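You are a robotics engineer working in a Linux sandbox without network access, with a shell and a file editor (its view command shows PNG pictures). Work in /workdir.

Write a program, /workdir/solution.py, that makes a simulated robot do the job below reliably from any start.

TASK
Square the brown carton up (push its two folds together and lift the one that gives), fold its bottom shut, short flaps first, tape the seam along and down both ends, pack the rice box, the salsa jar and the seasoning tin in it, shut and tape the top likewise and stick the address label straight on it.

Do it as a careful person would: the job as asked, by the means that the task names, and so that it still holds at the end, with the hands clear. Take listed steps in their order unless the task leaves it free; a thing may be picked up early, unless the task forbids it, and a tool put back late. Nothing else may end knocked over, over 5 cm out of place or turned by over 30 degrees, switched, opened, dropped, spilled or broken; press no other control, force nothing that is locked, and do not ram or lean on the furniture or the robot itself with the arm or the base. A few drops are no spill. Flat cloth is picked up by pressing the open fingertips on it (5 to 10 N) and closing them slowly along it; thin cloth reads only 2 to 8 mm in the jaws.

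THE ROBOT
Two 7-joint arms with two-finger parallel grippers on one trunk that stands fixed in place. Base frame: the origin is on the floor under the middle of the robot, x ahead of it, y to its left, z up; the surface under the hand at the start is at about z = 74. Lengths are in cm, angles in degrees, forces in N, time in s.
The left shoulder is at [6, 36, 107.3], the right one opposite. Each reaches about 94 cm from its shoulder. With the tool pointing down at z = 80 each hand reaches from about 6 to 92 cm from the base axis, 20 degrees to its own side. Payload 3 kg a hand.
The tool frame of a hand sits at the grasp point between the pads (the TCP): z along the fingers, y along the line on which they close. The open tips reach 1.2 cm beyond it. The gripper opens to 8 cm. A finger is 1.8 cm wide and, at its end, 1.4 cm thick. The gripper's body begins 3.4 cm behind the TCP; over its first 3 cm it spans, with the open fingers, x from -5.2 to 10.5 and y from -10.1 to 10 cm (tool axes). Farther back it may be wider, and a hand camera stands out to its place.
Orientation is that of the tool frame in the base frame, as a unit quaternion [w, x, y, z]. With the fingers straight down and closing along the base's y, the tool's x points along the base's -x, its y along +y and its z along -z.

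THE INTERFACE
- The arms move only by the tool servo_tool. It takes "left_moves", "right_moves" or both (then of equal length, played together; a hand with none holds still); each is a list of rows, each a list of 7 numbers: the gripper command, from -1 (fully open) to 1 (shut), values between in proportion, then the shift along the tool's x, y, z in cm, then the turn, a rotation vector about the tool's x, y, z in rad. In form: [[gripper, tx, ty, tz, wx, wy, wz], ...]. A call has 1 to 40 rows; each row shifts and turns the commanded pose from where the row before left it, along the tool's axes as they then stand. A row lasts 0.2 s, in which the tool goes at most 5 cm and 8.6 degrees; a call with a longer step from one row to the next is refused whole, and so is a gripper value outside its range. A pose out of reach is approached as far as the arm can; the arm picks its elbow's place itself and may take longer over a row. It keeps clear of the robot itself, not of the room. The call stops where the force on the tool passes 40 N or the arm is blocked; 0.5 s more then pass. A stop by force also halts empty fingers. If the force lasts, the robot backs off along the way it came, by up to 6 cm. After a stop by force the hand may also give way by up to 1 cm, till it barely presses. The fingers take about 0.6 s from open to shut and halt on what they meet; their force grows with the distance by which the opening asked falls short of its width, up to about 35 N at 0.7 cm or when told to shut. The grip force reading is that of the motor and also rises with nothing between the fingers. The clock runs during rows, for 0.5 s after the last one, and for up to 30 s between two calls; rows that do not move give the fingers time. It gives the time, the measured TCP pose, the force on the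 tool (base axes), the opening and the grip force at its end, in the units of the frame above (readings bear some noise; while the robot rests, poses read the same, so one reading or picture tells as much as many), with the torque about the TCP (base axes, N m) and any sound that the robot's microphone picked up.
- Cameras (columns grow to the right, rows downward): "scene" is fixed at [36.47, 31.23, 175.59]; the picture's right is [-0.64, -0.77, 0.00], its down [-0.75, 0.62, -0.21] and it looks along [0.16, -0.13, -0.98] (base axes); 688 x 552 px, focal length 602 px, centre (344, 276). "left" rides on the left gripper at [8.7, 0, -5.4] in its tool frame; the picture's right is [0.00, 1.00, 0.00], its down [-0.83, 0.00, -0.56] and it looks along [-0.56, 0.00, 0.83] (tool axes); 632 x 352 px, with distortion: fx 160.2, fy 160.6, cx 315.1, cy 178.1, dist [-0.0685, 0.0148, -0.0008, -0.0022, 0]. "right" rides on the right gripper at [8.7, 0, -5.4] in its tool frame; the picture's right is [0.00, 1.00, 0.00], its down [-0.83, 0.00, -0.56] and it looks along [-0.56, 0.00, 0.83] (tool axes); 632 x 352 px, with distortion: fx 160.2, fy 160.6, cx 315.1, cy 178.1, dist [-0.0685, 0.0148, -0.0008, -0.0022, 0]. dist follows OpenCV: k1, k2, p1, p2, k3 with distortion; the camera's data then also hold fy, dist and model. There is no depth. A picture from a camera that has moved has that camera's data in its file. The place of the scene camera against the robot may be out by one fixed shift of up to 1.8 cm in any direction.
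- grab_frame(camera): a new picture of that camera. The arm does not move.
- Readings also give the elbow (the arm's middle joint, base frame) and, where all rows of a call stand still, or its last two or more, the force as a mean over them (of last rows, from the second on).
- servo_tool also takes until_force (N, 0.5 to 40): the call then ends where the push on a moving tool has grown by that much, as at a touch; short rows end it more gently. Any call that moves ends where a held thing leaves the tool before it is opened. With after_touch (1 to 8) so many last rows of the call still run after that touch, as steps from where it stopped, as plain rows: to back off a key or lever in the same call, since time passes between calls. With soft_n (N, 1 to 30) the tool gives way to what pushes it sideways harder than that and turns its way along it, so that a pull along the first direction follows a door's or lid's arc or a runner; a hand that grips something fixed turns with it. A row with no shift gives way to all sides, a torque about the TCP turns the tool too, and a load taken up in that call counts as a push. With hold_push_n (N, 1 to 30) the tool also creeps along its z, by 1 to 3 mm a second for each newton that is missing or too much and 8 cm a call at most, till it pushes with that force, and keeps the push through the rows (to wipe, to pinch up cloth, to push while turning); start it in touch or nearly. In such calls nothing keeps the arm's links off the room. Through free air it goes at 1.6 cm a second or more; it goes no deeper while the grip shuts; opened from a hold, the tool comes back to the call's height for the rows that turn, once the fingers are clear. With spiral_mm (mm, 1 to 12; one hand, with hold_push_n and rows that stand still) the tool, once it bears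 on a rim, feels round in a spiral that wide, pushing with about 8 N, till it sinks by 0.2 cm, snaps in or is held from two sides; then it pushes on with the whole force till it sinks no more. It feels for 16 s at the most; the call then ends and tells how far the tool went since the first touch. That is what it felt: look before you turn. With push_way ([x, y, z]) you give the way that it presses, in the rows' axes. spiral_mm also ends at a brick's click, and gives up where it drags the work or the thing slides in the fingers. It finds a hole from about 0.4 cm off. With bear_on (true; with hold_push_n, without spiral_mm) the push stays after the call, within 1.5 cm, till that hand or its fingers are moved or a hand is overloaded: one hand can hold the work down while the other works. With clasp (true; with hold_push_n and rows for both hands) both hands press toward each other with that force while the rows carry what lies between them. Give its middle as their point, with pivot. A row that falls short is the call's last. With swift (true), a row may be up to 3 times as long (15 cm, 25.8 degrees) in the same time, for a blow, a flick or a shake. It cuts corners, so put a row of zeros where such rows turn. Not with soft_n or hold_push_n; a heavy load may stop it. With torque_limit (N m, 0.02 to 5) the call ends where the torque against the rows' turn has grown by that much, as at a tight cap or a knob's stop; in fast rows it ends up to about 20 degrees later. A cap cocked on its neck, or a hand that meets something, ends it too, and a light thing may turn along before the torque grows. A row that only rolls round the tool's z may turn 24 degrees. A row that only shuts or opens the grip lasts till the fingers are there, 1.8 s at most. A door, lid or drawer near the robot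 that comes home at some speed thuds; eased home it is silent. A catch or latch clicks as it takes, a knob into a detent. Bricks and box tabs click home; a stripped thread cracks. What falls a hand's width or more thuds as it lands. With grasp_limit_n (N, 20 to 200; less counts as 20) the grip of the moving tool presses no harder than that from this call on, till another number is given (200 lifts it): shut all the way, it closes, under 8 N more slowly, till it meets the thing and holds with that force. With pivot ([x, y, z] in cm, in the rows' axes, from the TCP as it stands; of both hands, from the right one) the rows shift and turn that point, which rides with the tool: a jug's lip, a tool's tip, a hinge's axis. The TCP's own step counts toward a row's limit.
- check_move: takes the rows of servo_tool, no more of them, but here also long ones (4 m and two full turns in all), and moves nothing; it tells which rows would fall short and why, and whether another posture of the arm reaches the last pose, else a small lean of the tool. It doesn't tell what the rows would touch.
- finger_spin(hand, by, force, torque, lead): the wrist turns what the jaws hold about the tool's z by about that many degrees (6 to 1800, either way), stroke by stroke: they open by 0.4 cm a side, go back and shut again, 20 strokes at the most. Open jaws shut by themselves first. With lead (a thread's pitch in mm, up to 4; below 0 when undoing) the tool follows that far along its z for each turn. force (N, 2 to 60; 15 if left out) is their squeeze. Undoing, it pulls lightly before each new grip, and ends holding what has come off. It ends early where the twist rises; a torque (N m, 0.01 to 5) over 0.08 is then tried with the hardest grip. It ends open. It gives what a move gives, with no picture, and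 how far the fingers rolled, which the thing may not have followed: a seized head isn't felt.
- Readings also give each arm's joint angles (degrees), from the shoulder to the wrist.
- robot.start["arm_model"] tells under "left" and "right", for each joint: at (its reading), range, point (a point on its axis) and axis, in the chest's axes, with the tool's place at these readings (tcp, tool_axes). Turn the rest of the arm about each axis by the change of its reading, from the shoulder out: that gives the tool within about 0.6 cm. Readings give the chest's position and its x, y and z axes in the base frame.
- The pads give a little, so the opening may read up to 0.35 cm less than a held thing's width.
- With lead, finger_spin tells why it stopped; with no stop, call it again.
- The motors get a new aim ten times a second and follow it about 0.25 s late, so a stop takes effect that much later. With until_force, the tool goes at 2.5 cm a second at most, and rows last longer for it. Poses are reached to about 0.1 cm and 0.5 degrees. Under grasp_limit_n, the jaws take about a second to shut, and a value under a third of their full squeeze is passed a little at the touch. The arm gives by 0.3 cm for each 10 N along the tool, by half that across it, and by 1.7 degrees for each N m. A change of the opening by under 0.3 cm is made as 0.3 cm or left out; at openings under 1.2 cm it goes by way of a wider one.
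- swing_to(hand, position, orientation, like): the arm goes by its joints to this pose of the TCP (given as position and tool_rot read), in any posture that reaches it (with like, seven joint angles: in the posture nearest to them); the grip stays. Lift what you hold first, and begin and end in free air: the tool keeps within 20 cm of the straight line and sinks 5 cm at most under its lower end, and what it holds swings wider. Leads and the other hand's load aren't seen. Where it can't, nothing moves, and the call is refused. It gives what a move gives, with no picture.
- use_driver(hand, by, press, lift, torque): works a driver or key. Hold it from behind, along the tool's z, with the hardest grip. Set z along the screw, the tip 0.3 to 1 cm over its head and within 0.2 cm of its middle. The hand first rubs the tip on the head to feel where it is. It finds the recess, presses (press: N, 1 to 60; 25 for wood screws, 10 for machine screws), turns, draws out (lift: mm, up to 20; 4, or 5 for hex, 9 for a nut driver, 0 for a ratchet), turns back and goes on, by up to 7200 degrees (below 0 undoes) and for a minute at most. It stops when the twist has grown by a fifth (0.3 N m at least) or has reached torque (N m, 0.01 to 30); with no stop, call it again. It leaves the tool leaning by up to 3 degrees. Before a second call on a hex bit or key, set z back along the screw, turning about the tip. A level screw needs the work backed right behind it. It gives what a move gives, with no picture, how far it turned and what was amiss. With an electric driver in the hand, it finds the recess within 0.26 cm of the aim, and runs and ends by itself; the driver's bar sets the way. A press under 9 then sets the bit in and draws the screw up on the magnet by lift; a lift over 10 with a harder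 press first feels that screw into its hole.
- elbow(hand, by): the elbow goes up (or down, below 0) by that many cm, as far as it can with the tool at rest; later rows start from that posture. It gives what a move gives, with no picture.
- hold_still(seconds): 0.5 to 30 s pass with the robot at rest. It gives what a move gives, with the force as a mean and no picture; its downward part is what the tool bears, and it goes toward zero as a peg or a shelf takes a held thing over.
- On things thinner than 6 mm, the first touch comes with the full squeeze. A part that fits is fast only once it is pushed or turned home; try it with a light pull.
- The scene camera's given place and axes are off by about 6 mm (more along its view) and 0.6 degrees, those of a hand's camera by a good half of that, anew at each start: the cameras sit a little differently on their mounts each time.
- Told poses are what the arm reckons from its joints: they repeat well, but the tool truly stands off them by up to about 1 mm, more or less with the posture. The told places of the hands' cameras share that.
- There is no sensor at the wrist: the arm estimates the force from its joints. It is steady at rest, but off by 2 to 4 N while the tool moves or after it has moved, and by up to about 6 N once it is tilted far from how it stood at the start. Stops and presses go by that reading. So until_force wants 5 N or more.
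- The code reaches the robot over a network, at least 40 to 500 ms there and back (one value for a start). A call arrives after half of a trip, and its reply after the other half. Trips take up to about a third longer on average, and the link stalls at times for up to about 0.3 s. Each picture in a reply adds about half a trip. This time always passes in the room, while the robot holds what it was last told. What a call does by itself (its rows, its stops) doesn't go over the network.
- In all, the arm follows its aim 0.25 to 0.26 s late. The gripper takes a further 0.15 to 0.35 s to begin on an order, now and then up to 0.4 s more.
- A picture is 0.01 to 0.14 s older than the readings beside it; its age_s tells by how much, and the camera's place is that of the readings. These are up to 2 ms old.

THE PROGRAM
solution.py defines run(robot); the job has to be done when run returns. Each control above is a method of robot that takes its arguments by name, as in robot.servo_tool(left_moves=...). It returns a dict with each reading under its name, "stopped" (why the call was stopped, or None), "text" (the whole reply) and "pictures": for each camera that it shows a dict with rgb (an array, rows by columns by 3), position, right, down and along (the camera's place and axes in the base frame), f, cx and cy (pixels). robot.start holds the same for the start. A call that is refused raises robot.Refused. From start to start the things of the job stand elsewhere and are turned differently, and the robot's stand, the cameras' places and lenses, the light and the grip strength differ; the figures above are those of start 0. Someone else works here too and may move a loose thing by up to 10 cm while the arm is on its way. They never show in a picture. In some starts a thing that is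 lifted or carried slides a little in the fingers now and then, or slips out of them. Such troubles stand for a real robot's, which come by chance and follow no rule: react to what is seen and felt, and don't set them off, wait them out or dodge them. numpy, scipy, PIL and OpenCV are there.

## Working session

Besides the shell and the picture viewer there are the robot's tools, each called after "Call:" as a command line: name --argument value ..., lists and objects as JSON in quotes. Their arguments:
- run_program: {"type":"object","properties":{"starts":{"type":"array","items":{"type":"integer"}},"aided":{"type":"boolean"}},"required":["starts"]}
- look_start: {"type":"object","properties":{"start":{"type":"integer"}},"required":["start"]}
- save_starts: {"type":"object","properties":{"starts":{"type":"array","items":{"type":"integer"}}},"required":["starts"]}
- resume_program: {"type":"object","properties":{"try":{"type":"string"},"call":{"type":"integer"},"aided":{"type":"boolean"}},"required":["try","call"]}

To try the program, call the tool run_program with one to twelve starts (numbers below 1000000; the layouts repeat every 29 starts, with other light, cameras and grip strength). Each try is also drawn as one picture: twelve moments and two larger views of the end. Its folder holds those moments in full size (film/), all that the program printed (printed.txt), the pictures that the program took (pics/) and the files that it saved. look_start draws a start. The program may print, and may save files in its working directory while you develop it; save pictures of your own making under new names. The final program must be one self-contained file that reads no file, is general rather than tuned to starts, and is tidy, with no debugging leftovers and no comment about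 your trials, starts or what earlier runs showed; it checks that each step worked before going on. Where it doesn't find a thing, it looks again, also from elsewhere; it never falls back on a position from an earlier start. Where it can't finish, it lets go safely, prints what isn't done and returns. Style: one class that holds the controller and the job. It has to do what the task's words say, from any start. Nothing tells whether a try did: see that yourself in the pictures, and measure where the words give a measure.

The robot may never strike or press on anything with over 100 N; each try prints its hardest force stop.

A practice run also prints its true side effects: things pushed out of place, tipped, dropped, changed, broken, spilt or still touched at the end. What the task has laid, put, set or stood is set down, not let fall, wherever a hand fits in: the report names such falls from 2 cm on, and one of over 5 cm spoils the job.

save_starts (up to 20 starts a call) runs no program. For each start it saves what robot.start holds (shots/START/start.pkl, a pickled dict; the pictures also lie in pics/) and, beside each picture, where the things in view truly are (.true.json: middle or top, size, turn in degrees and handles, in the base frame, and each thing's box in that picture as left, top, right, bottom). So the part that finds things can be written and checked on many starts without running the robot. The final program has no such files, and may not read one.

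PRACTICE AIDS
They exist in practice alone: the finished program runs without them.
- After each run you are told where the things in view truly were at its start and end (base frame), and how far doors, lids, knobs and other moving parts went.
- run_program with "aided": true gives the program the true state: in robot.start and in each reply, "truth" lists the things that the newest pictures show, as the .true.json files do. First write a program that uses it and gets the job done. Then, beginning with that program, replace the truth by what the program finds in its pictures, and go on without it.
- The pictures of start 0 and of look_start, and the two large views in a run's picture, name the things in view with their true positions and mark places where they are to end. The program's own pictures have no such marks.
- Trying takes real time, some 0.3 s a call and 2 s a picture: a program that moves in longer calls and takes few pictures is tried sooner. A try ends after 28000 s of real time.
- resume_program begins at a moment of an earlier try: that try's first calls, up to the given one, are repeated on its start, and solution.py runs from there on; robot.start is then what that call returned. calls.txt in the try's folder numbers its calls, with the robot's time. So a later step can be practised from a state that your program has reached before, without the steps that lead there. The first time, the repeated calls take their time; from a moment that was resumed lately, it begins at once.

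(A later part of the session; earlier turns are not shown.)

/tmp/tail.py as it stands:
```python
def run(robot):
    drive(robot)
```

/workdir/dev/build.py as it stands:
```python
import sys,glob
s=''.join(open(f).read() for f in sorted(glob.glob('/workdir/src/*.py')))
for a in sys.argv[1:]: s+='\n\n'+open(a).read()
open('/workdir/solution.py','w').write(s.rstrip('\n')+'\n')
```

```bash
cd /workdir; cat src/d_job.py
```

```text
    # Seeing

    def snap(self, hand):
        picture = self.note(self.robot.grab_frame(camera=hand))["pictures"][hand]
        view = make_view(picture, self.pose(hand)[:3, :3] @ self.mounts[hand])
        return prepare_view(view, np.concatenate([self.robot_balls(each) for each in HANDS]))

    def look(self, centre, height=HIGH):
        """The views of both hands, from left and right above a point."""
        above = frame((*centre[:2], np.degrees(np.arctan2(centre[1], centre[0])) / 2), height)
        self.opening = {hand: OPEN for hand in HANDS}
        poses = {hand: above @ shift(-2.5, 20 * SIDE[hand]) @ turn(Y, 10) @ pointing(-Z, -X) for hand in HANDS}
        self.enter({hand: [self.gate(hand, pose)] for hand, pose in poses.items()}, self.obstacles())
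        return [self.snap(hand) for hand in HANDS]

    def track(self, views, name, model=None, least=SEEN):
        """Bring a thing's place up to date if the views show it well enough, and tell whether they do."""
        model, old = model or name, self.places[name]
        place, merit = fit(views, model, [old])
        if merit < WELL_SEEN:
            found = search(views, model, old, 22, self.obstacles(name))
            if found[1] > max(merit + 0.1, (SEEN + WELL_SEEN) / 2):
                place, merit = found
        if merit > least:
            period = 360 if name in ("gun", "label", "leaflet") else 180
            self.places[name] = np.array([*place[:2], old[2] + wrap(place[2] - old[2], period)])
        return merit > least

    def still_there(self, hands, name, model=None):
        """Look at a thing from where the hands are, and tell whether it is where it was."""
        before = self.places[name]
        seen = self.track([self.snap(hand) for hand in hands], name, model)
        return seen and np.linalg.norm((self.places[name] - before) * (1, 1, 0.05 * (name != "jar"))) < 1.5

    def survey(self):
        """Find all the things, looking from further places until each is seen well."""
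        views, merits = [], {}
        for offset in ((0, 0), (0, 0), (-5, 22), (-5, -22), (10, 0)):
            centre = self.places.get("carton", (55, 5))[:2] + np.array(offset)
            views = views[-2:] + self.look(centre * min(1, 68 / np.linalg.norm(centre)))
            for name in ("carton", *THINGS) if "carton" in self.places else ("carton",):
                if merits.get(name, 0) < WELL_SEEN:
                    place, merit = search(views, "flat" if name == "carton" else name, centre, 62, self.obstacles(name))
                    if merit > merits.get(name, SEEN):
                        self.places[name], merits[name] = place, merit
            if len(merits) > len(THINGS) and min(merits.values()) > (SEEN + WELL_SEEN) / 2:
                break
        missing = [name for name in ("carton", *THINGS) if name not in merits and name != "leaflet"]
        if missing:
            raise RuntimeError("not found: " + ", ".join(missing))
        views = self.look(self.places["carton"] * min(1, 68 / np.linalg.norm(self.places["carton"][:2])))
        self.track(views, "carton", "flat")
        self.places["carton"][2] += flat_turn(views, self.places["carton"])
        self.places["carton"][2] = wrap(self.places["carton"][2])
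        self.table = table_of(views, {"flat" if name == "carton" else name: place for name, place in self.places.items()})

    def inspect(self, *states):
        """Look at the carton, and take the one of these states that it shows best."""
        views = self.look(self.places["carton"], max(HIGH, TABLE + 18 + max(bounds(each)[1][2] for each in states)))
        self.state = max(states, key=lambda state: fit(views, state, [self.places["carton"]])[1])
        if not self.track(views, "carton", self.state):
            raise RuntimeError("the carton is not as it should be")
        for name in THINGS[1:]:
            if name in self.places:
                self.track(views, name, least=WELL_SEEN)
        return views

    # Choosing where to work

    def support(self, place):
        return -(self.table @ (*place[:2], 1)).max()

    def spots(self):
        """Places for the carton on the table, each with a first cost."""
        start = self.places["carton"]
        for x, y in itertools.product(range(40, 73, 2), range(-40, 31, 2)):
            support = self.support((x, y))
            for yaw in range(-48, 37, 6) if support > 7 else ():
                yield np.array([x, y, yaw], float), (
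                    np.hypot(x - start[0], y - start[1]) / 25 + abs(yaw - start[2]) / 100
                    + (max(12 - support, 0) / 3) ** 2 + ((yaw - 0.4 * (y - 10)) / 14) ** 2)

    def too_near(self, place):
        """The goods that a hand could not pick up beside the carton at a place."""
        room = [block(frame(place), (-25, -20, -1), (25, 20, 1))]
        return {name for name in GOODS if name in self.places and clearance(np.array([*self.places[name][:2], TABLE, 0]), room) < 0}

    def in_the_way(self, pose, task):
        return {name for name in GOODS if name in self.places and name not in task.without
                and clearance(placed(pose, task.balls), blocks_of(name, self.places[name])).min() < 0.6}

    def costs(self, penalty, place, tasks, carrying):
        """Rate a place step by step, for tasks in the carton's frame and for carrying it there."""
        reach = np.concatenate([np.linalg.norm(apply(frame(place), task.wrists[hand]) - self.arms[hand]["points"][1], axis=1)
                                for task in tasks for hand in HANDS])
        yield penalty + (max(reach.max() - 70, 0) / 3) ** 2 + (max(27 - reach.min(), 0) / 2) ** 2
        aside = self.too_near(place)
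        cost = 3 * len(aside)
        for index, (pose, task) in enumerate(stages(place, tasks, carrying), 1):
            blocking = self.in_the_way(pose, task) - aside
            aside |= blocking
            blocks = self.obstacles("carton", *task.without, *aside)
            cost += 3 * len(blocking) + crowding(clearance(placed(pose, task.balls), blocks).min(), 1.5)
            if index >= len(tasks) or cost >= UNFIT:
                yield cost
                cost = 0
        for pose, task in reversed(list(stages(place, tasks, carrying))):
            cost = self.effort(ways_of(task.script, pose), self.obstacles("carton", *task.without, *aside))
            yield cost / 2 + UNFIT * (cost > 10)

    def settle(self, *groups):
        """Choose among options (penalty, place, tasks, carrying), take goods out of the way, and carry the carton there."""
        _, place, tasks, carrying = self.choose(*(((option, self.costs(*option)) for option in group) for group in groups))
        chosen = list(stages(place, tasks, carrying))
        for name in sorted(self.too_near(place).union(*(self.in_the_way(*stage) for stage in chosen))):
            self.set_aside(name, place, np.concatenate([placed(pose, task.balls) for pose, task in chosen]))
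        if carrying:
            self.carry(carrying().script, place)
        return tasks

    def choose(self, *groups):
        """The best option of the first group that has one."""
        for options in groups:
            choice = cheapest(options)
            if choice is not None:
                return choice
        raise RuntimeError("there is no room for it within reach")

    # The carton

    def approach(self, script, pose=shift(z=TABLE)):
        """Play the first move of a script, which brings the hands near the carton."""
        self.enter(ways_of(script, pose), self.obstacles("carton"))
        self.play(script[:1], pose)
        place = self.places["carton"]
        if self.state == "flat" and not self.still_there(HANDS, "carton", "flat"):
            raise RuntimeError("the carton has been moved")
        self.places["carton"] = place       # it was measured better from above

    def perform(self, scripts, opening=OPEN):
        """Play that one of some scripts which suits the carton's place best."""
        pose, blocks = frame(self.places["carton"]), self.obstacles("carton")
        script = min(scripts, key=lambda each: self.effort(ways_of(each, pose), blocks, True))
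        self.opening = {hand: opening for hand in HANDS}
        self.approach(script, pose)
        self.play(script[1:], pose)

    def carry(self, script, end):
        """Play a script that clasps the carton, if both hands then feel it between them."""
        self.opening = {hand: OPEN for hand in HANDS}
        self.approach(script)
        self.play(script[1:2])
        free = self.force("left") - self.force("right")
        self.play(script[2:3])
        across = (self.aim["left"] - self.aim["right"])[:3, 3]
        if (self.force("left") - self.force("right") - free) @ across < 4 * np.linalg.norm(across):
            self.play(script[1::-1])
            raise RuntimeError("the hands do not feel the carton")
        try:
            self.play(script[3:-2])
        except RuntimeError:
            ways = ways_of(script[:-2])
            done = np.argmin([np.linalg.norm(pose - self.aim["left"]) for pose in ways["left"]])
            self.move({hand: way[done::-1] for hand, way in ways.items()}, 1, 5, jolts=2)
            raise
        self.places["carton"] = np.array(end)
        self.play(script[-2:])

    def square(self):
        start, zero = self.places["carton"], np.zeros(3)
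        tasks = {lean: [task_of(squaring(lean)), task_of(turning(zero, zero, 1))] for lean in (0, 12)}
        stays = [(lean / 12, start, tasks[lean], None) for lean in tasks]

        def slides():
            clasps = sorted((sum(self.costs(abs(offset) / 7, start, [task_of(sliding(zero, zero, bearing, offset, 0))], None)),
                             bearing, offset) for bearing in (0, 90, 180) for offset in (0, -7, 7))
            for (end, cost), (extra, *clasp), delay in itertools.product(self.spots(), clasps[:4], (0, 0.5)):
                if extra < UNFIT and (delay == 0 or abs(end[2] - start[2]) > 30):
                    yield cost + extra / 4, end, tasks[12], partial(carrying_task, sliding, "flat", start, end, *clasp, delay)

        script = self.settle(stays, slides())[0].script
        self.inspect("flat")
        self.perform([script], 4)

    def roll(self, quarter, choices):
        """Roll the carton by a quarter turn, to a place that suits one of some lists of tasks."""
        self.settle((cost, end, tasks, partial(carrying_task, turning, self.state, self.places["carton"], end, quarter))
                    for end, cost in self.spots() for tasks in choices)

    def upturn(self):
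        tape = task_of(sum(taping(UPTURNED), []), ["gun"], GUN_BALLS)
        onward = task_of(turning(np.zeros(3), np.zeros(3), 2))
        self.roll(1, [[onward, task_of(script), tape] for script in either_way(folding_bottom())])

    def turn_over(self):
        tape = task_of(sum(taping(UPRIGHT), []), ["gun", *GOODS], GUN_BALLS)
        last = task_of(turning(np.zeros(3), np.zeros(3), 3))
        self.roll(2 if self.state == "bottom taped" else 3,
                  [[last, task_of(spread), task_of(fold, GOODS), tape]
                   for fold, spread in zip(either_way(folding_top()), either_way(spreading()))])

    # The gun and the goods

    def grasp_options(self, name, hands, onward=None, leans=(0,)):
        """The options (hand, grasp, width, opening) of taking a thing, rated also for the way onward."""
        pose, blocks = frame(self.places[name]), self.obstacles(name)

        def grasp_costs(cost, hand, grasp, width, opening):
            way = stretch({hand: [shift(z=6) @ pose @ grasp, pose @ grasp]}, 1, 10)[hand]
            yield cost + np.linalg.norm(pose[:3, 3] - self.arms[hand]["points"][1]) / 15
            yield sum(crowding(gap + 0.5, 1.7) for gap in (clearance(hand_balls(way, opening), blocks).min(), (opening - width) / 2))
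            yield self.effort({hand: way[[0, -1]]}, blocks)
            yield self.effort({hand: onward(grasp, width)}, self.obstacles(name, "carton")) if onward else 0

        for hand, (cost, grasp, width), room in itertools.product(hands, grasps(name, leans), (2.4, 1.4, 0.7)):
            yield (hand, grasp, width, width + room), grasp_costs(cost, hand, grasp, width, width + room)

    def pick(self, name, *how):
        """Take a thing up in the way that suits best."""
        for _ in range(6):
            hand, grasp, width, opening = self.choose(self.grasp_options(name, *how))
            pose = frame(self.places[name]) @ grasp
            self.enter_alone(hand, [shift(z=8) @ pose, pose], opening, self.obstacles(name))
            if self.close_in(hand, name, grasp):
                self.grip(0, hand)
                if abs(self.width(hand) - width) < 0.6:
                    self.held = hand, name, self.places.pop(name), self.aim[hand], width
                    self.load[hand] = GUN_BALLS if name == "gun" else placed(np.linalg.inv(grasp), lattice(*bounds(name)))
                    self.go(hand, shift(z=2) @ self.aim[hand], step=1, rest=1)
                    self.go(hand, shift(z=9) @ self.aim[hand])
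                    return hand, grasp, width
                self.grip(opening, hand)
            self.go(hand, at_height(self.aim[hand], TABLE + 24))
            self.track([self.snap(hand)], name)
        raise RuntimeError(f"the {name} could not be grasped")

    def close_in(self, hand, name, grasp):
        """Lower the open hand round a thing, looking twice on the way. False if it is no longer there."""
        top = TABLE + bounds(name)[1][2] + TIP
        self.go(hand, at_height(frame(self.places[name]) @ grasp, top + 6), step=3, rest=1)
        if not self.still_there([hand], name):
            return False
        pose = frame(self.places[name]) @ grasp
        self.go(hand, at_height(pose, top + 1), step=3, rest=1)
        return self.still_there([hand], name) and not self.go(hand, pose, step=0.5, until_force=8)

    def holding(self):
        return self.held is not None and self.width(self.held[0]) > self.held[4] - 0.6

    def set_down(self, pose, room):
        """Bring the held thing above a pose of the hand, lower it until it stands, and let go."""
        hand, name, _, _, width = self.held
        above = shift(z=12 if name == "gun" else 20) @ pose
        self.enter({hand: [above, pose]}, self.obstacles("carton"))
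        self.go(hand, above)
        if not self.holding():
            raise RuntimeError(f"the {name} has slipped out")
        self.go(hand, shift(z=2.5) @ pose, step=2.5, rest=2)
        if self.go(hand, shift(z=-0.4) @ pose, step=0.3, until_force=7):
            self.go(hand, shift(z=0.15) @ self.aim[hand])
        self.grip(width + room, hand)
        self.held, self.load[hand] = None, ()
        self.go(hand, self.aim[hand] @ shift(z=-3), step=1)
        self.go(hand, shift(z=12) @ self.aim[hand])

    def put_back(self):
        _, name, place, pose, _ = self.held
        self.set_down(pose, 2.4)
        self.places[name] = place

    def set_aside(self, name, work, swept):
        """Move one of the goods to a free place on the table that is within reach and well away from the work."""
        here, blocks, leans = self.places[name], self.obstacles(name), (0, 35, -35)
        size, swept = np.linalg.norm(bounds(name)[1][:2]), swept[swept[:, 2] < TABLE + 15]
        shoulders = {hand: self.arms[hand]["points"][1, :2] for hand in HANDS}
        packers = [hand for hand in HANDS if np.linalg.norm(shoulders[hand] - work[:2]) < 78]
        hand = self.choose(*(self.grasp_options(name, hands, None, leans) for hands in (packers, HANDS)))[0]
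        needed = [shoulders[each] for each in ([hand] if hand in packers else HANDS)]

        def spot_costs(place):
            reach = np.linalg.norm(place[:2] - needed, axis=1)
            yield (np.linalg.norm(place - here) / 30 + (max(42 - np.linalg.norm((place - work)[:2]), 0) / 6) ** 2
                   + (max(reach.max() - 64, 32 - reach.min(), 0) / 5) ** 2 + crowding(self.support(place) - size - 1, 4))
            room = np.array([(*place[:2], TABLE + 3, size + 2), (*place[:2], TABLE + 20, 11)])
            yield crowding(clearance(room, blocks).min(), 6)
            yield crowding((np.linalg.norm(swept[:, :2] - place[:2], axis=1) - swept[:, 3]).min() - size, 6)

        spots = [np.array([x, y, here[2]]) for x in range(24, 91, 2) for y in range(-80, 81, 2)]
        place = self.choose((spot, spot_costs(spot)) for spot in spots)
        _, grasp, _ = self.pick(name, [hand], lambda grasp, _: [frame(place, z) @ grasp for z in (TABLE + 20, TABLE)], leans)
        self.set_down(frame(place) @ grasp, 2.4)
        self.places[name] = place

    def tape(self, hinge):
        parts, start = taping(hinge), self.places["carton"]
        tasks = [task_of(sum(parts, []), ["gun"], GUN_BALLS)]
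        self.settle([(0, start, tasks, None)],
                    ((cost, end, tasks, partial(carrying_task, shoving, self.state, start, end, hinge)) for end, cost in self.spots()))
        if self.places["carton"] is not start:
            self.inspect(self.state)
        pose = frame(self.places["carton"])
        self.pick("gun", ["right"])
        self.opening["left"] = OPEN
        self.enter(ways_of(sum(parts, []), pose), self.obstacles("carton"))
        self.play(parts[0], pose)
        for part, direction in zip(parts[1:], (-pose[:3, 0], -Z, pose[:3, 0])):
            self.bear(direction, first=part is parts[1])
            pose = shift(*direction * ((self.aim["right"] - pose @ part[0][1][0][1])[:3, 3] @ direction)) @ pose
            self.play(part, pose)
        self.put_back()

    def bear(self, direction, first):
        """Press the roller on a face, but not until the gun turns in the fingers; at first, only until tape unrolls."""
        heard, width = len(self.sounds), self.width("right")
        self.feel("right", direction, 6.5 if first else 5.5, lambda: self.width("right") > width + 0.06 or (
            first and any("rip" in sound for sound in self.sounds[heard:])))

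    def taped(self, before, state):
        """Tell by sight whether tape runs along the seam and down both ends."""
        views, pose, top = self.inspect(state, before), frame(self.places["carton"]), bounds(state)[1][2]
        self.state = before
        if not shows_tape(views, pose, [(x, top) for x in np.linspace(-10, 10, 8)]):
            return False
        for end in (-1, 1):
            hand, _ = self.enter_best([[pose @ shift(end * LONG, 0, top + 9) @ turn(Z, yaw) @ shift(4 * end) @ pointing(-Z, end * X)]
                                       for yaw in (0, -45, 45)], OPEN)
            if not shows_tape([self.snap(hand)], pose, [(end * (LONG + SKIN), top - down) for down in (2, 3.5)]):
                return False
        self.state = state
        return True

    def pack(self, name):
        def onward(grasp, width):
            end = frame(self.places["carton"]) @ stowing(name, grasp, width)
            return [shift(z=20) @ end, end]

        if cheapest(self.grasp_options(name, HANDS, onward)) is None:
            self.set_aside(name, self.places["carton"], placed(frame(self.places["carton"]), lattice(*bounds(self.state))))
        _, grasp, width = self.pick(name, HANDS, onward)
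        self.set_down(onward(grasp, width)[1], 1.2)

    def packed(self, name):
        self.inspect("spread")
        return name not in self.places

    # The label

    def stick_label(self):
        """Peel the label off its feeder by the overhang, and lay it on the carton from its far end on."""
        feeder, carton = frame(self.places["label"]), frame(self.places["carton"])

        def label_costs(hand, tilt, side):
            way, blocks = feeder @ peeling(tilt, side), self.obstacles("label")
            yield abs(tilt - 45) / 10 + crowding(clearance(hand_balls(way), blocks).min(), 1.5)
            yield self.effort({hand: way}, blocks)
            yield self.effort({hand: carton @ laying(side)}, self.obstacles("carton"))

        hand, tilt, side = self.choose((option, label_costs(*option))
                                       for option in itertools.product(HANDS, (37, 45, 53), (1, -1)))
        way = feeder @ peeling(tilt, side)
        self.enter_alone(hand, way, 4.6, self.obstacles("label"))
        self.go(hand, way[0], rest=1)
        if not self.still_there([hand], "label"):
            raise RuntimeError("the label is not where it was")
        self.go(hand, way[1], step=1, rest=1)
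        self.grip(0, hand)
        self.go(hand, *way[2:], step=0.7)
        self.load[hand] = [(0, 0, z, 3) for z in (4, 8)]
        way = carton @ laying(side)
        self.enter({hand: way}, self.obstacles("carton"))
        self.go(hand, way[0], rest=3)
        self.go(hand, *way[1:-3], step=0.5, rest=2)
        self.opening[hand], self.load[hand] = 1.4, ()
        self.go(hand, way[-3], rest=4)
        self.go(hand, *way[-2:], step=0.4)

    def label_place(self):
        """The label's place, if it is seen lying straight on the carton."""
        views, pose = self.inspect("top taped"), frame(self.places["carton"]) @ LABEL_PLACE
        place, merit = fit(views, "stuck label", [(*pose[:2, 3], self.places["carton"][2])])
        return place if merit > SEEN and abs(wrap(place[2] - self.places["carton"][2], 180)) < 10 else None

    def press_label(self):
        """Dab the label down all over; wiping would drag the carton along."""
        pose = frame(self.label_place(), TABLE + UPRIGHT + SKIN + TIP)
        hand, way = self.enter_best([[pose @ shift(x, 0, 1) @ pointing(-Z, side * X) for x in np.linspace(4.6, -4.6, 5)]
                                     for side in (1, -1)], 0)
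        for opening, spots in ((0, way), (4, way[::-1])):
            self.grip(opening, hand)
            for spot in spots:
                self.go(hand, spot, shift(z=-0.6) @ spot, step=1, rest=1)
                self.feel(hand, -Z, 7)
                self.go(hand, spot, step=1)

    # The job

    def let_go(self):
        """After a mishap, get both hands clear and put back what they hold."""
        for hand in HANDS:
            self.aim[hand] = self.pose(hand)
            self.shunned[hand].append(self.joints(hand))
        if self.held and not self.holding():
            hand, name, place, _, _ = self.held
            self.places[name] = np.array([*self.aim[hand][:2, 3], place[2]])
            self.held, self.load[hand] = None, ()
        for hand in HANDS:
            with contextlib.suppress(*self.troubles):
                self.go(hand, self.aim[hand] @ shift(z=-2), step=1, jolts=2)
                self.rise(hand)
        if self.held:
            with contextlib.suppress(*self.troubles):
                self.put_back()

    def attempt(self, step, worked):
        """Do a step until it is seen to have worked; give the last trouble if it never does."""
        self.shunned = {hand: [] for hand in HANDS}
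        for _ in range(4):
            trouble = "it does not look done"
            try:
                step()
            except self.troubles as error:
                trouble = str(error)
                self.let_go()
            with contextlib.suppress(*self.troubles):
                if worked():
                    return None
        return trouble

    def became(self, before, after):
        self.inspect(after, before)
        return self.state == after

    def steps(self):
        """The steps of the job: what each is, how it is done, and how it is checked."""
        def perform(script):
            return partial(self.perform, either_way(script))

        def became(*states):
            return partial(self.became, *states)

        return [("find the things", self.survey, lambda: self.table is not None),
                ("square the carton up", self.square, became("flat", "tall")),
                ("stand it on its top", self.upturn, became("tall", "tube")),
                ("fold its bottom", perform(folding_bottom()), became("tube", "bottom folded")),
                ("tape its bottom", partial(self.tape, UPTURNED), partial(self.taped, "bottom folded", "bottom taped")),
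                ("turn it on its side", self.turn_over, became("bottom taped", "on its side")),
                ("turn it upright", self.turn_over, became("on its side", "open")),
                ("spread its top flaps", perform(spreading()), became("open", "spread")),
                *((f"pack the {name}", partial(self.pack, name), partial(self.packed, name)) for name in GOODS),
                ("fold its top", perform(folding_top()), became("spread", "top folded")),
                ("tape its top", partial(self.tape, UPRIGHT), partial(self.taped, "top folded", "top taped")),
                ("lay the label on it", self.stick_label, lambda: self.label_place() is not None),
                ("press the label down", self.press_label, lambda: self.label_place() is not None)]

    def work(self):
        steps = self.steps()
        for index, (_, step, worked) in enumerate(steps):
            trouble = self.attempt(step, worked)
            if trouble:
                print(f"Not done ({trouble}):", "; ".join(what for what, _, _ in steps[index:]))
                return


def run(robot):
    Packer(robot).work()
```

```bash
cd /workdir; cat src/a_models.py src/b_sight.py
```

```text
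def box(xs, ys, zs):
    return np.array(list(itertools.product(xs, ys, zs)), float)


def drum(x, y, radius, zs):
    return np.array([(x + radius * cos(a), y + radius * sin(a), z) for a in range(0, 360, 15) for z in zs])


def both_ways(half):
    return -half, half


def bounds(name):
    points = np.concatenate([points for _, points in MODELS[name]])
    return points.min(0), points.max(0)


def lattice(low, high):
    """Small balls that fill a box."""
    points = box(*(np.linspace(a, b, 2 + int((b - a) / 3)) for a, b in zip(low, high)))
    return np.c_[points, np.zeros(len(points))]


def blocks_of(name, place):
    if name == "leaflet":
        return [block(frame(place) @ LEAFLET, (0, -21.5, -20), (25, 21.5, 31))]
    if name == "jar":
        return [block(frame(place) @ turn(Z, a), (-2.7, -1.5, -5), (2.7, 1.5, 7)) for a in (0, 60, 120)]
    return [block(frame(place), points.min(0) - 5 * Z * (points[:, 2].min() < 2), points.max(0))
            for _, points in MODELS[name]]


def carton(hinge, short, long):
    """The standing carton, with its upper flaps folded in by these angles."""
    parts = [box(both_ways(LONG + SKIN), both_ways(WIDE + SKIN), (0, hinge + SKIN))]
    for side in (1, -1):
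        parts.append(np.concatenate([box((side * (LONG - out * sin(short)),), both_ways(WIDE - 0.3),
                                         (hinge - 0.35 + out * cos(short),)) for out in (0, FLAP)]))
        parts.append(np.concatenate([box(both_ways(LONG - 0.2), (side * (WIDE - out * sin(long)),),
                                         (hinge + out * cos(long),)) for out in (0, FLAP)]))
    return [("card", part) for part in parts]


LONG, WIDE = 11.65, 8.2             # from the carton's middle to the hinges of its short and long flaps
WALL, FLAP = 10.1, 8.05             # the height of its walls and of its flaps
UPTURNED, UPRIGHT = 18.2, 10.4      # the height of the upper hinges, upside down and the right way up
SKIN = 0.15                         # its outer faces lie this far outside the hinges
PAD_EDGE = [(0.76, 5.0, 0.95), (0.76, 5.0, -0.44), (-0.98, 5.0, -0.44)]     # of the open finger at +y
RIM = 0.8
LEAFLET = shift(-9.6) @ turn(Y, 34)     # the leaflet leans back from its lower edge

# Hue (or None), saturation and brightness of each colour, where the table's grey has brightness 1.
COLOURS = {"brown": ((15, 38), (0.24, 0.9), (0.2, 9)), "card": ((15, 46), (0.2, 1.1), (-0.1, 9)),
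           "yellow": ((35, 55), (0.45, 2), (0.3, 9)),
           "gold": ((33, 58), (0.28, 2), (0.3, 9)), "red": ((-18, 14), (0.36, 2), (0.2, 9)),
           "orange": ((16, 36), (0.45, 2), (0.3, 9)), "green": ((85, 175), (0.22, 2), (-1, 9)),
           "white": (None, (-1, 0.25), (1.25, 9)), "silver": (None, (-1, 0.28), (1.22, 99)),
           "slate": ((170, 280), (-0.02, 0.6), (-1, 0.9)), "dark": (None, (-1, 0.45), (-1, 0.5))}

# A model is a list of convex parts, each in front of those before it, with the colours that it may show.
MODELS = {
    "flat": [("brown", box(both_ways(13.1), both_ways(19.5), (0.3, 0.9)))],
    "tall": [("card", box(both_ways(13.1), both_ways(WIDE + SKIN), (0, 2 * (LONG + SKIN))))],
    "tube": carton(UPTURNED, 0, 0), "bottom folded": carton(UPTURNED, 90, 46),
    "bottom taped": carton(UPTURNED, 90, 90),
    "on its side": [("card", box((-13.1, 5.3), both_ways(WIDE + SKIN), (0, 2 * (LONG + SKIN))))],
    "open": carton(UPRIGHT, 0, 0), "spread": carton(UPRIGHT, -41, -19),
    "top folded": carton(UPRIGHT, 60, 46), "top taped": carton(UPRIGHT, 90, 90),
    "rice": [("yellow", box(both_ways(5.25), both_ways(2.0), (0, 7.2)))],
    "jar": [("red white", drum(0, 0, 2.7, (0, 5.8))), ("gold white", drum(0, 0, 2.6, (6.0, 7.0)))],
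    "tin": [("green silver", box(both_ways(2.8), both_ways(1.7), (0, 7.0))),
            ("silver", box(both_ways(2.8), both_ways(1.7), (7.0, 7.4)))],
    "gun": [("red", box((-15.2, -2.4), (-2.8, -0.6), (1.3, 4.5))),
            ("orange dark", np.r_[drum(14.2, -5.15, 1.1, (0.9, 5.3)), box((6.0,), (2.0,), (0.9, 5.3))]),
            ("orange", drum(3.6, 0.9, 5.3, (0.9, 5.4))), ("red", drum(3.6, 0.9, 3.8, (5.5,)))],
    "label": [("slate dark", box((-3.3, 8.5), both_ways(6.0), (0, 7.4))),
              ("white", box(both_ways(5.7), both_ways(3.8), (7.5,)))],
    "stuck label": [("white", box(both_ways(5.7), both_ways(3.8), (UPRIGHT + SKIN,)))],
    "leaflet": [(colour, apply(LEAFLET, box((0,), ys, zs))) for colour, ys, zs in (
        ("white", both_ways(21), (0, 10)), ("brown", (-4.4, 4.4), (2.3, 7.8)), ("brown", (-18.5, -9), (1.2, 8.2)))],
}
GOODS = "rice", "jar", "tin"
THINGS = "leaflet", "gun", "label", *GOODS
SEEN, WELL_SEEN = 0.1, 0.4      # the merits of a fit that shows a thing, and of one that leaves no doubt
YAWS = {"jar": (0,), "flat": range(0, 180, 15), "rice": range(0, 180, 20), "tin": range(0, 180, 30),
        "leaflet": range(-75, 76, 15)}


def project(view, points):
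    """The pixels at which a view shows points."""
    local = apply(np.linalg.inv(view["eye"]), np.reshape(points, (-1, 3)))
    x, y = np.clip(local[:, :2] / np.maximum(local[:, 2:], 1e-3), -2.6, 2.6).T
    k1, k2, p1, p2, k3 = view["dist"]
    r2 = x * x + y * y
    gain = 1 + r2 * (k1 + r2 * (k2 + r2 * k3))
    u = view["cx"] + view["f"] * (x * gain + 2 * p1 * x * y + p2 * (r2 + 2 * x * x))
    v = view["cy"] + view["fy"] * (y * gain + 2 * p2 * x * y + p1 * (r2 + 2 * y * y))
    return np.stack([u, v], -1).reshape(np.shape(points)[:-1] + (2,)).astype(np.float32)


def sample(image, pixels):
    return cv2.remap(image, pixels, None, cv2.INTER_LINEAR)


def rays(view, pixels):
    lens = np.array([[view["f"], 0, view["cx"]], [0, view["fy"], view["cy"]], [0, 0, 1]])
    flat = cv2.undistortPoints(np.float64(pixels).reshape(-1, 1, 2), lens, np.float64(view["dist"]))[:, 0]
    out = np.c_[flat, np.ones(len(flat))] @ view["eye"][:3, :3].T
    return (out / np.linalg.norm(out, axis=1, keepdims=True)).reshape(np.shape(pixels)[:-1] + (3,))


def level(view, points, z):
    """Where the lines of sight to points cross the height z."""
    eye = view["eye"][:3, 3]
    return eye[:2] + (points[:, :2] - eye[:2]) * (z - eye[2]) / np.minimum(points[:, 2:] - eye[2], -1e-3)


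def make_view(picture, correction=(0, 0, 0)):
    eye = shift(*np.add(picture["position"], correction))
    eye[:3, :3] = np.column_stack([picture["right"], picture["down"], picture["along"]])
    return dict(picture, eye=eye, rgb=np.float32(picture["rgb"]))


def mount_error(picture, tool):
    """How far a hand's camera sits from its told place, by where the open fingers' dark pads end."""
    view = make_view(picture)
    light = np.log(cv2.GaussianBlur(view["rgb"].mean(2), (0, 0), 0.8) + 20)
    corners = np.array(PAD_EDGE)
    shares = np.linspace(0.1, 0.9, 9)[:, None, None]
    edge = (corners[:-1] + shares * np.diff(corners, axis=0)).reshape(-1, 3)
    edge = np.r_[edge, edge * (1, -1, 1)]
    outward = np.float32(np.sign(edge[:, 1:2]) * (1.6, 0))
    best = np.zeros(3)
    for step in (0.1, 0.02):
        errors = best + step * np.array(list(itertools.product(range(-11, 12), repeat=3)))
        pixels = project(view, apply(tool, edge - errors[:, None]))
        contrast = sample(light, pixels + outward) - sample(light, pixels - outward)
        best = errors[np.argmax(np.tanh(contrast / 0.7).sum(1))]
    return best


def prepare_view(view, balls):
    """Mark what the robot hides, and scale the colours so that the table's grey becomes 1."""
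    height, width = view["rgb"].shape[:2]
    sight = rays(view, np.dstack(np.meshgrid(np.arange(1.5, width, 4), np.arange(1.5, height, 4))))
    towards = balls[:, :3] - view["eye"][:3, 3]
    spare = (towards ** 2).sum(1) - (balls[:, 3] + 0.4) ** 2
    hidden = (sight @ towards[spare > 4].T > np.sqrt(spare[spare > 4])).any(-1) | (sight[..., 2] > -0.3)
    view["seen"] = cv2.resize(np.float32(~hidden), (width, height))
    colours = cv2.resize(view["rgb"], hidden.shape[::-1], interpolation=cv2.INTER_AREA)
    greys = colours[~hidden & (sight[..., 2] < -0.6)]
    greys = greys[(greys.min(1) > 0.78 * greys.max(1)) & (greys.mean(1) > 55)]
    if len(greys) > 50:
        view["rgb"] = view["rgb"] / np.float32(np.median(greys, 0))
    return view


def evidence(rgb, colours):
    """How well each pixel has one of the named colours, from -1 to 1."""
    hue, saturation, brightness = cv2.split(cv2.cvtColor(rgb, cv2.COLOR_RGB2HSV))
    best = np.full_like(hue, -1)
    for colour in colours.split():
        hues, saturations, values = COLOURS[colour]
        value = brightness
        if colour == "silver":      # it differs from the table next to it only by a little more red
            value = (rgb[..., 0] / np.median(np.r_[rgb[..., 0][(saturation < 0.2) & (value > 0.7)], 1])) ** 2
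        margins = [(saturation - saturations[0]) / 0.1, (saturations[1] - saturation) / 0.1,
                   (value - values[0]) / 0.2, (values[1] - value) / 0.15]
        if hues:
            margins.append((np.ptp(hues) / 2 - np.abs(wrap(hue - np.mean(hues)))) / 4)
        best = np.maximum(best, np.min(margins, 0))
    return np.float32(np.minimum(best, 1))


def outlines(view, model, place, z):
    pose = frame(place)
    return [level(view, apply(pose, points), z) for _, points in model]


def matcher(views, model, places, reach, scale):
    """A function that tells how well a model matches the views, within a reach of these places.

    Each view is laid out flat at the model's top, with `scale` pixels to the cm. The model is painted
    on it part by part, with a rim round it that should have none of its colours.
    """
    z = TABLE + max(points[:, 2].max() for _, points in model)
    colours, sheets = list(dict(model)), []
    for view in views:
        cover = np.concatenate([np.concatenate(outlines(view, model, place, z)) for place in places])
        low, high = cover.min(0) - reach, cover.max(0) + reach
        xs, ys = np.meshgrid(*(np.arange(a, min(b, a + 120), 1 / scale) for a, b in zip(low, high)))
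        pixels = project(view, np.dstack([xs, ys, np.full_like(xs, z)]))
        rgb, seen = sample(view["rgb"], pixels), sample(view["seen"], pixels)
        maps = [evidence(rgb, colour) * seen for colour in colours]
        weight = 1 / np.sum((view["eye"][:3, 3] - (*places[0][:2], z)) ** 2)
        sheets.append((view, low, weight, seen, [-np.max(maps, 0), *maps]))

    def match(place):
        """For the rim and for each colour: the evidence in it, the area that is seen, and its whole area."""
        totals = np.zeros((len(colours) + 1, 3))
        for view, low, weight, seen, maps in sheets:
            canvas = np.zeros(seen.shape, np.uint8)
            hulls = [cv2.convexHull(np.int32(np.round((outline - low) * scale * 16)))
                     for outline in outlines(view, model, place, z)]
            cv2.polylines(canvas, hulls, True, 1, int(2 * RIM * scale), shift=4)
            for (colour, _), hull in zip(model, hulls):
                cv2.fillConvexPoly(canvas, hull, colours.index(colour) + 2, shift=4)
            for index, values in enumerate(maps):
                mask = cv2.compare(canvas, index + 1, cv2.CMP_EQ)
                area = weight * cv2.countNonZero(mask)
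                totals[index] += area * cv2.mean(values, mask)[0], area * cv2.mean(seen, mask)[0], area
        return totals

    return match


def climb(score, place, steps, rounds):
    """Go uphill from a place, with steps that are halved so many times."""
    place, steps, best = np.array(place, float), np.array(steps, float), score(place)
    for _ in range(rounds):
        for _ in range(8):
            start = best
            for move in np.r_[np.diag(steps), -np.diag(steps)]:
                value = score(place + move) if move.any() else best
                if value > best:
                    place, best = place + move, value
            if best == start:
                break
        steps /= 2
    return place


def fit(views, name, starts, fine=True):
    """Fit a thing's model to the views from some places: the best place, and its merit up to 1."""
    model = MODELS[name]
    size = np.ptp(np.concatenate([points for _, points in model])[:, :2], axis=0).max()
    lever = 0 if name == "jar" else 115 / size
    stages = [(4 + size / 6, 2 + 16 / size, 0.6 + size / 30, 3), (2.5, 4 + 60 / size, 0.3, 4)]
    for reach, scale, step, rounds in stages[:1 + fine]:
        match = matcher(views, model, starts, reach, scale)

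        def score(place):
            totals = match(place).sum(0)
            return totals[0] / (totals[2] + 1e-9)

        ends = [climb(score, start, (step, step, step * lever), rounds) for start in sorted(starts, key=score)[-2:]]
        starts = [max(ends, key=score)]
    x, y, yaw = starts[0]
    totals = match(starts[0])
    rim, body = totals[0], totals[1:].sum(0)
    parts = totals[1:, 0] / (totals[1:, 1] + 0.03 * body[2] + 1e-9)
    merit = (rim[0] / (rim[1] + 1e-9) + body[0] / (body[1] + 1e-9) + parts.min()) / 3
    return np.array([x, y, wrap(yaw)]), merit * min(1, 2.5 * body[1] / (body[2] + 1e-9))


def search(views, name, centre, radius, blocks):
    """Fit a thing from patches within a radius and outside the blocks: the best place and its merit."""
    xs, ys = np.meshgrid(*(np.arange(c - radius, c + radius, 0.4) for c in centre[:2]))
    found = []
    for colours, points in MODELS[name]:
        colour = colours.split()[0]
        middle, expected = points.mean(0), cv2.contourArea(cv2.convexHull(np.float32(points[:, :2])))
        patches, tried = [], []
        for view in views if colour != "silver" else ():
            pixels = project(view, np.dstack([xs, ys, np.full_like(xs, TABLE + middle[2])]))
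            mask = evidence(sample(view["rgb"], pixels), colour) * sample(view["seen"], pixels) > 0
            mask = cv2.morphologyEx(np.uint8(mask), cv2.MORPH_CLOSE, np.ones((3, 3), np.uint8))
            _, _, stats, centres = cv2.connectedComponentsWithStats(mask)
            patches += zip(np.abs(np.log(0.16 * stats[1:, 4] / expected)), (xs[0, 0], ys[0, 0]) + 0.4 * centres[1:])
        for misfit, spot in sorted(patches, key=lambda patch: patch[0]):
            free = 25 < np.linalg.norm(spot) < 115 and clearance(np.array([*spot, TABLE + 0.5, 0]), blocks) > 0
            if free and misfit < 2 and len(tried) < 10 and all(np.linalg.norm(spot - other) > 2 for other in tried):
                tried.append(spot)
                found.append(fit(views, name, [(*spot - apply(turn(Z, yaw), [middle])[0, :2], yaw)
                                               for yaw in YAWS.get(name, range(0, 360, 20))], False))
    if not found:
        return None, -1
    return fit(views, name, [max(found, key=lambda item: item[1])[0]])


def flat_turn(views, place):
    """0 if the flat carton shows the slots between its flaps left of its middle, else 180."""
    xs, ys = np.meshgrid(np.r_[-12:-6:0.3, 6:12:0.3], np.arange(2, 5, 0.1))
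    depths = []
    for yaw in (0, 180):
        points = apply(frame(place) @ turn(Z, yaw), np.dstack([xs, ys, np.full_like(xs, 0.9)]))
        lines = [sample(view["rgb"], project(view, points)).mean((1, 2)) for view in views]
        depths.append(sum(1 - line.min() / np.median(line) for line in lines))
    return 0 if depths[0] > depths[1] else 180


def shows_tape(views, pose, line):
    """Whether each point (x, z) of a line in the carton's frame is more orange than the card on both sides."""
    points = np.array([apply(pose, [(x, y, z) for y in (-1.2, -0.6, 0.6, 1.2, -5.5, -4.5, 4.5, 5.5)]) for x, z in line])
    found = np.zeros(len(line), bool)
    for view in views:
        rgb = sample(view["rgb"], project(view, points)) + 0.02
        tint = np.log(rgb[..., 0] / rgb[..., 2])
        found |= np.median(tint[:, :4], 1) - np.median(tint[:, 4:], 1) > 0.22
    return found.all()


def table_edge(views, points, angles):
    """The table's edge beyond the points in one of some directions: (direction, distance), or None."""
    best, found = 0.45, None
    for angle in angles:
        local = apply(turn(Z, -angle), points)
        along, out = np.meshgrid(np.linspace(local[:, 1].min(), local[:, 1].max(), 80), local[:, 0].max() + np.arange(-5, 30, 0.5))
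        grid = apply(turn(Z, angle), np.dstack([out, along, np.full_like(out, TABLE)]))
        steps, seen = 0, 0
        for view in views:
            pixels = project(view, grid)
            rgb, shown = np.log(sample(view["rgb"], pixels) + 0.1), sample(view["seen"], pixels) > 0.99
            shown = shown[:-3] & shown[3:]
            grey = (np.ptp(rgb[:-3], axis=-1) < 0.25) & (np.abs(rgb[:-3].mean(-1)) < 0.6)
            steps += (shown * grey * np.minimum(np.abs(rgb[3:] - rgb[:-3]).max(-1) / 0.3, 1) ** 2).sum(1)
            seen += shown.sum(1)
        scores = np.convolve(steps / (seen + 10), np.ones(3) / 3, "same")
        if scores.max() > best:
            best, found = scores.max(), (angle, out[scores.argmax(), 0] + 0.75)
    return found


def table_of(views, places):
    """The table as half planes (a, b, c) with ax + by + c < 0; where no edge is seen, the things bound it."""
    points = np.concatenate([apply(frame(place), points) for name, place in places.items() if name != "leaflet"
                             for _, points in MODELS[name]])
    near = table_edge(views, points, np.degrees(np.arctan2(*-places["flat"][1::-1])) + np.arange(-50, 50))
    if near is None:
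        return ConvexHull(points[:, :2]).equations
    edges = [table_edge(views, points, [angle]) or (angle, apply(turn(Z, -angle), points)[:, 0].max())
             for angle in near[0] + np.arange(0, 360, 90)]
    return np.array([(cos(angle), sin(angle), -distance) for angle, distance in edges])
```

```bash
cd /workdir; cat dev/go.sh; ls dev; cat dev/dev.py 2>/dev/null | head -150; ls runs | tail -30
```

```text
#!/bin/sh
# usage: go.sh "args of drive" [appendix]
cd /workdir; printf 'def run(robot):\n    drive(robot%s)\n' "${1:+,$1}" > /tmp/tail.py; python dev/build.py dev/x_dev.py ${2:-/tmp/tail.py}; python -c "import ast;ast.parse(open('solution.py').read())"
__pycache__
base.py
build.py
data.py
diag.py
ed.py
ex.py
f1.py
go.sh
iktest.py
kin.py
last.py
lay.py
lay2.py
lg
map.py
mont.py
off.py
plan.py
py
see.py
shots.py
t_plan.py
t_search.py
t_table.py
t_tape.py
t_why.py
vw.py
x_dev.py
x_reach.py
x_survey.py
058_start0
058_start19
058_start22
058_start26
058_start3
058_start9
059_start3
060_start3
061_start3
062_start19
063_start1
063_start12
063_start15
063_start20
063_start27
063_start8
064_start15
065_start15
066_start15
067_start15
068_start15
069_start12
070_start1
070_start10
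070_start12
070_start15
070_start27
070_start8
071_start15
072_start8
```

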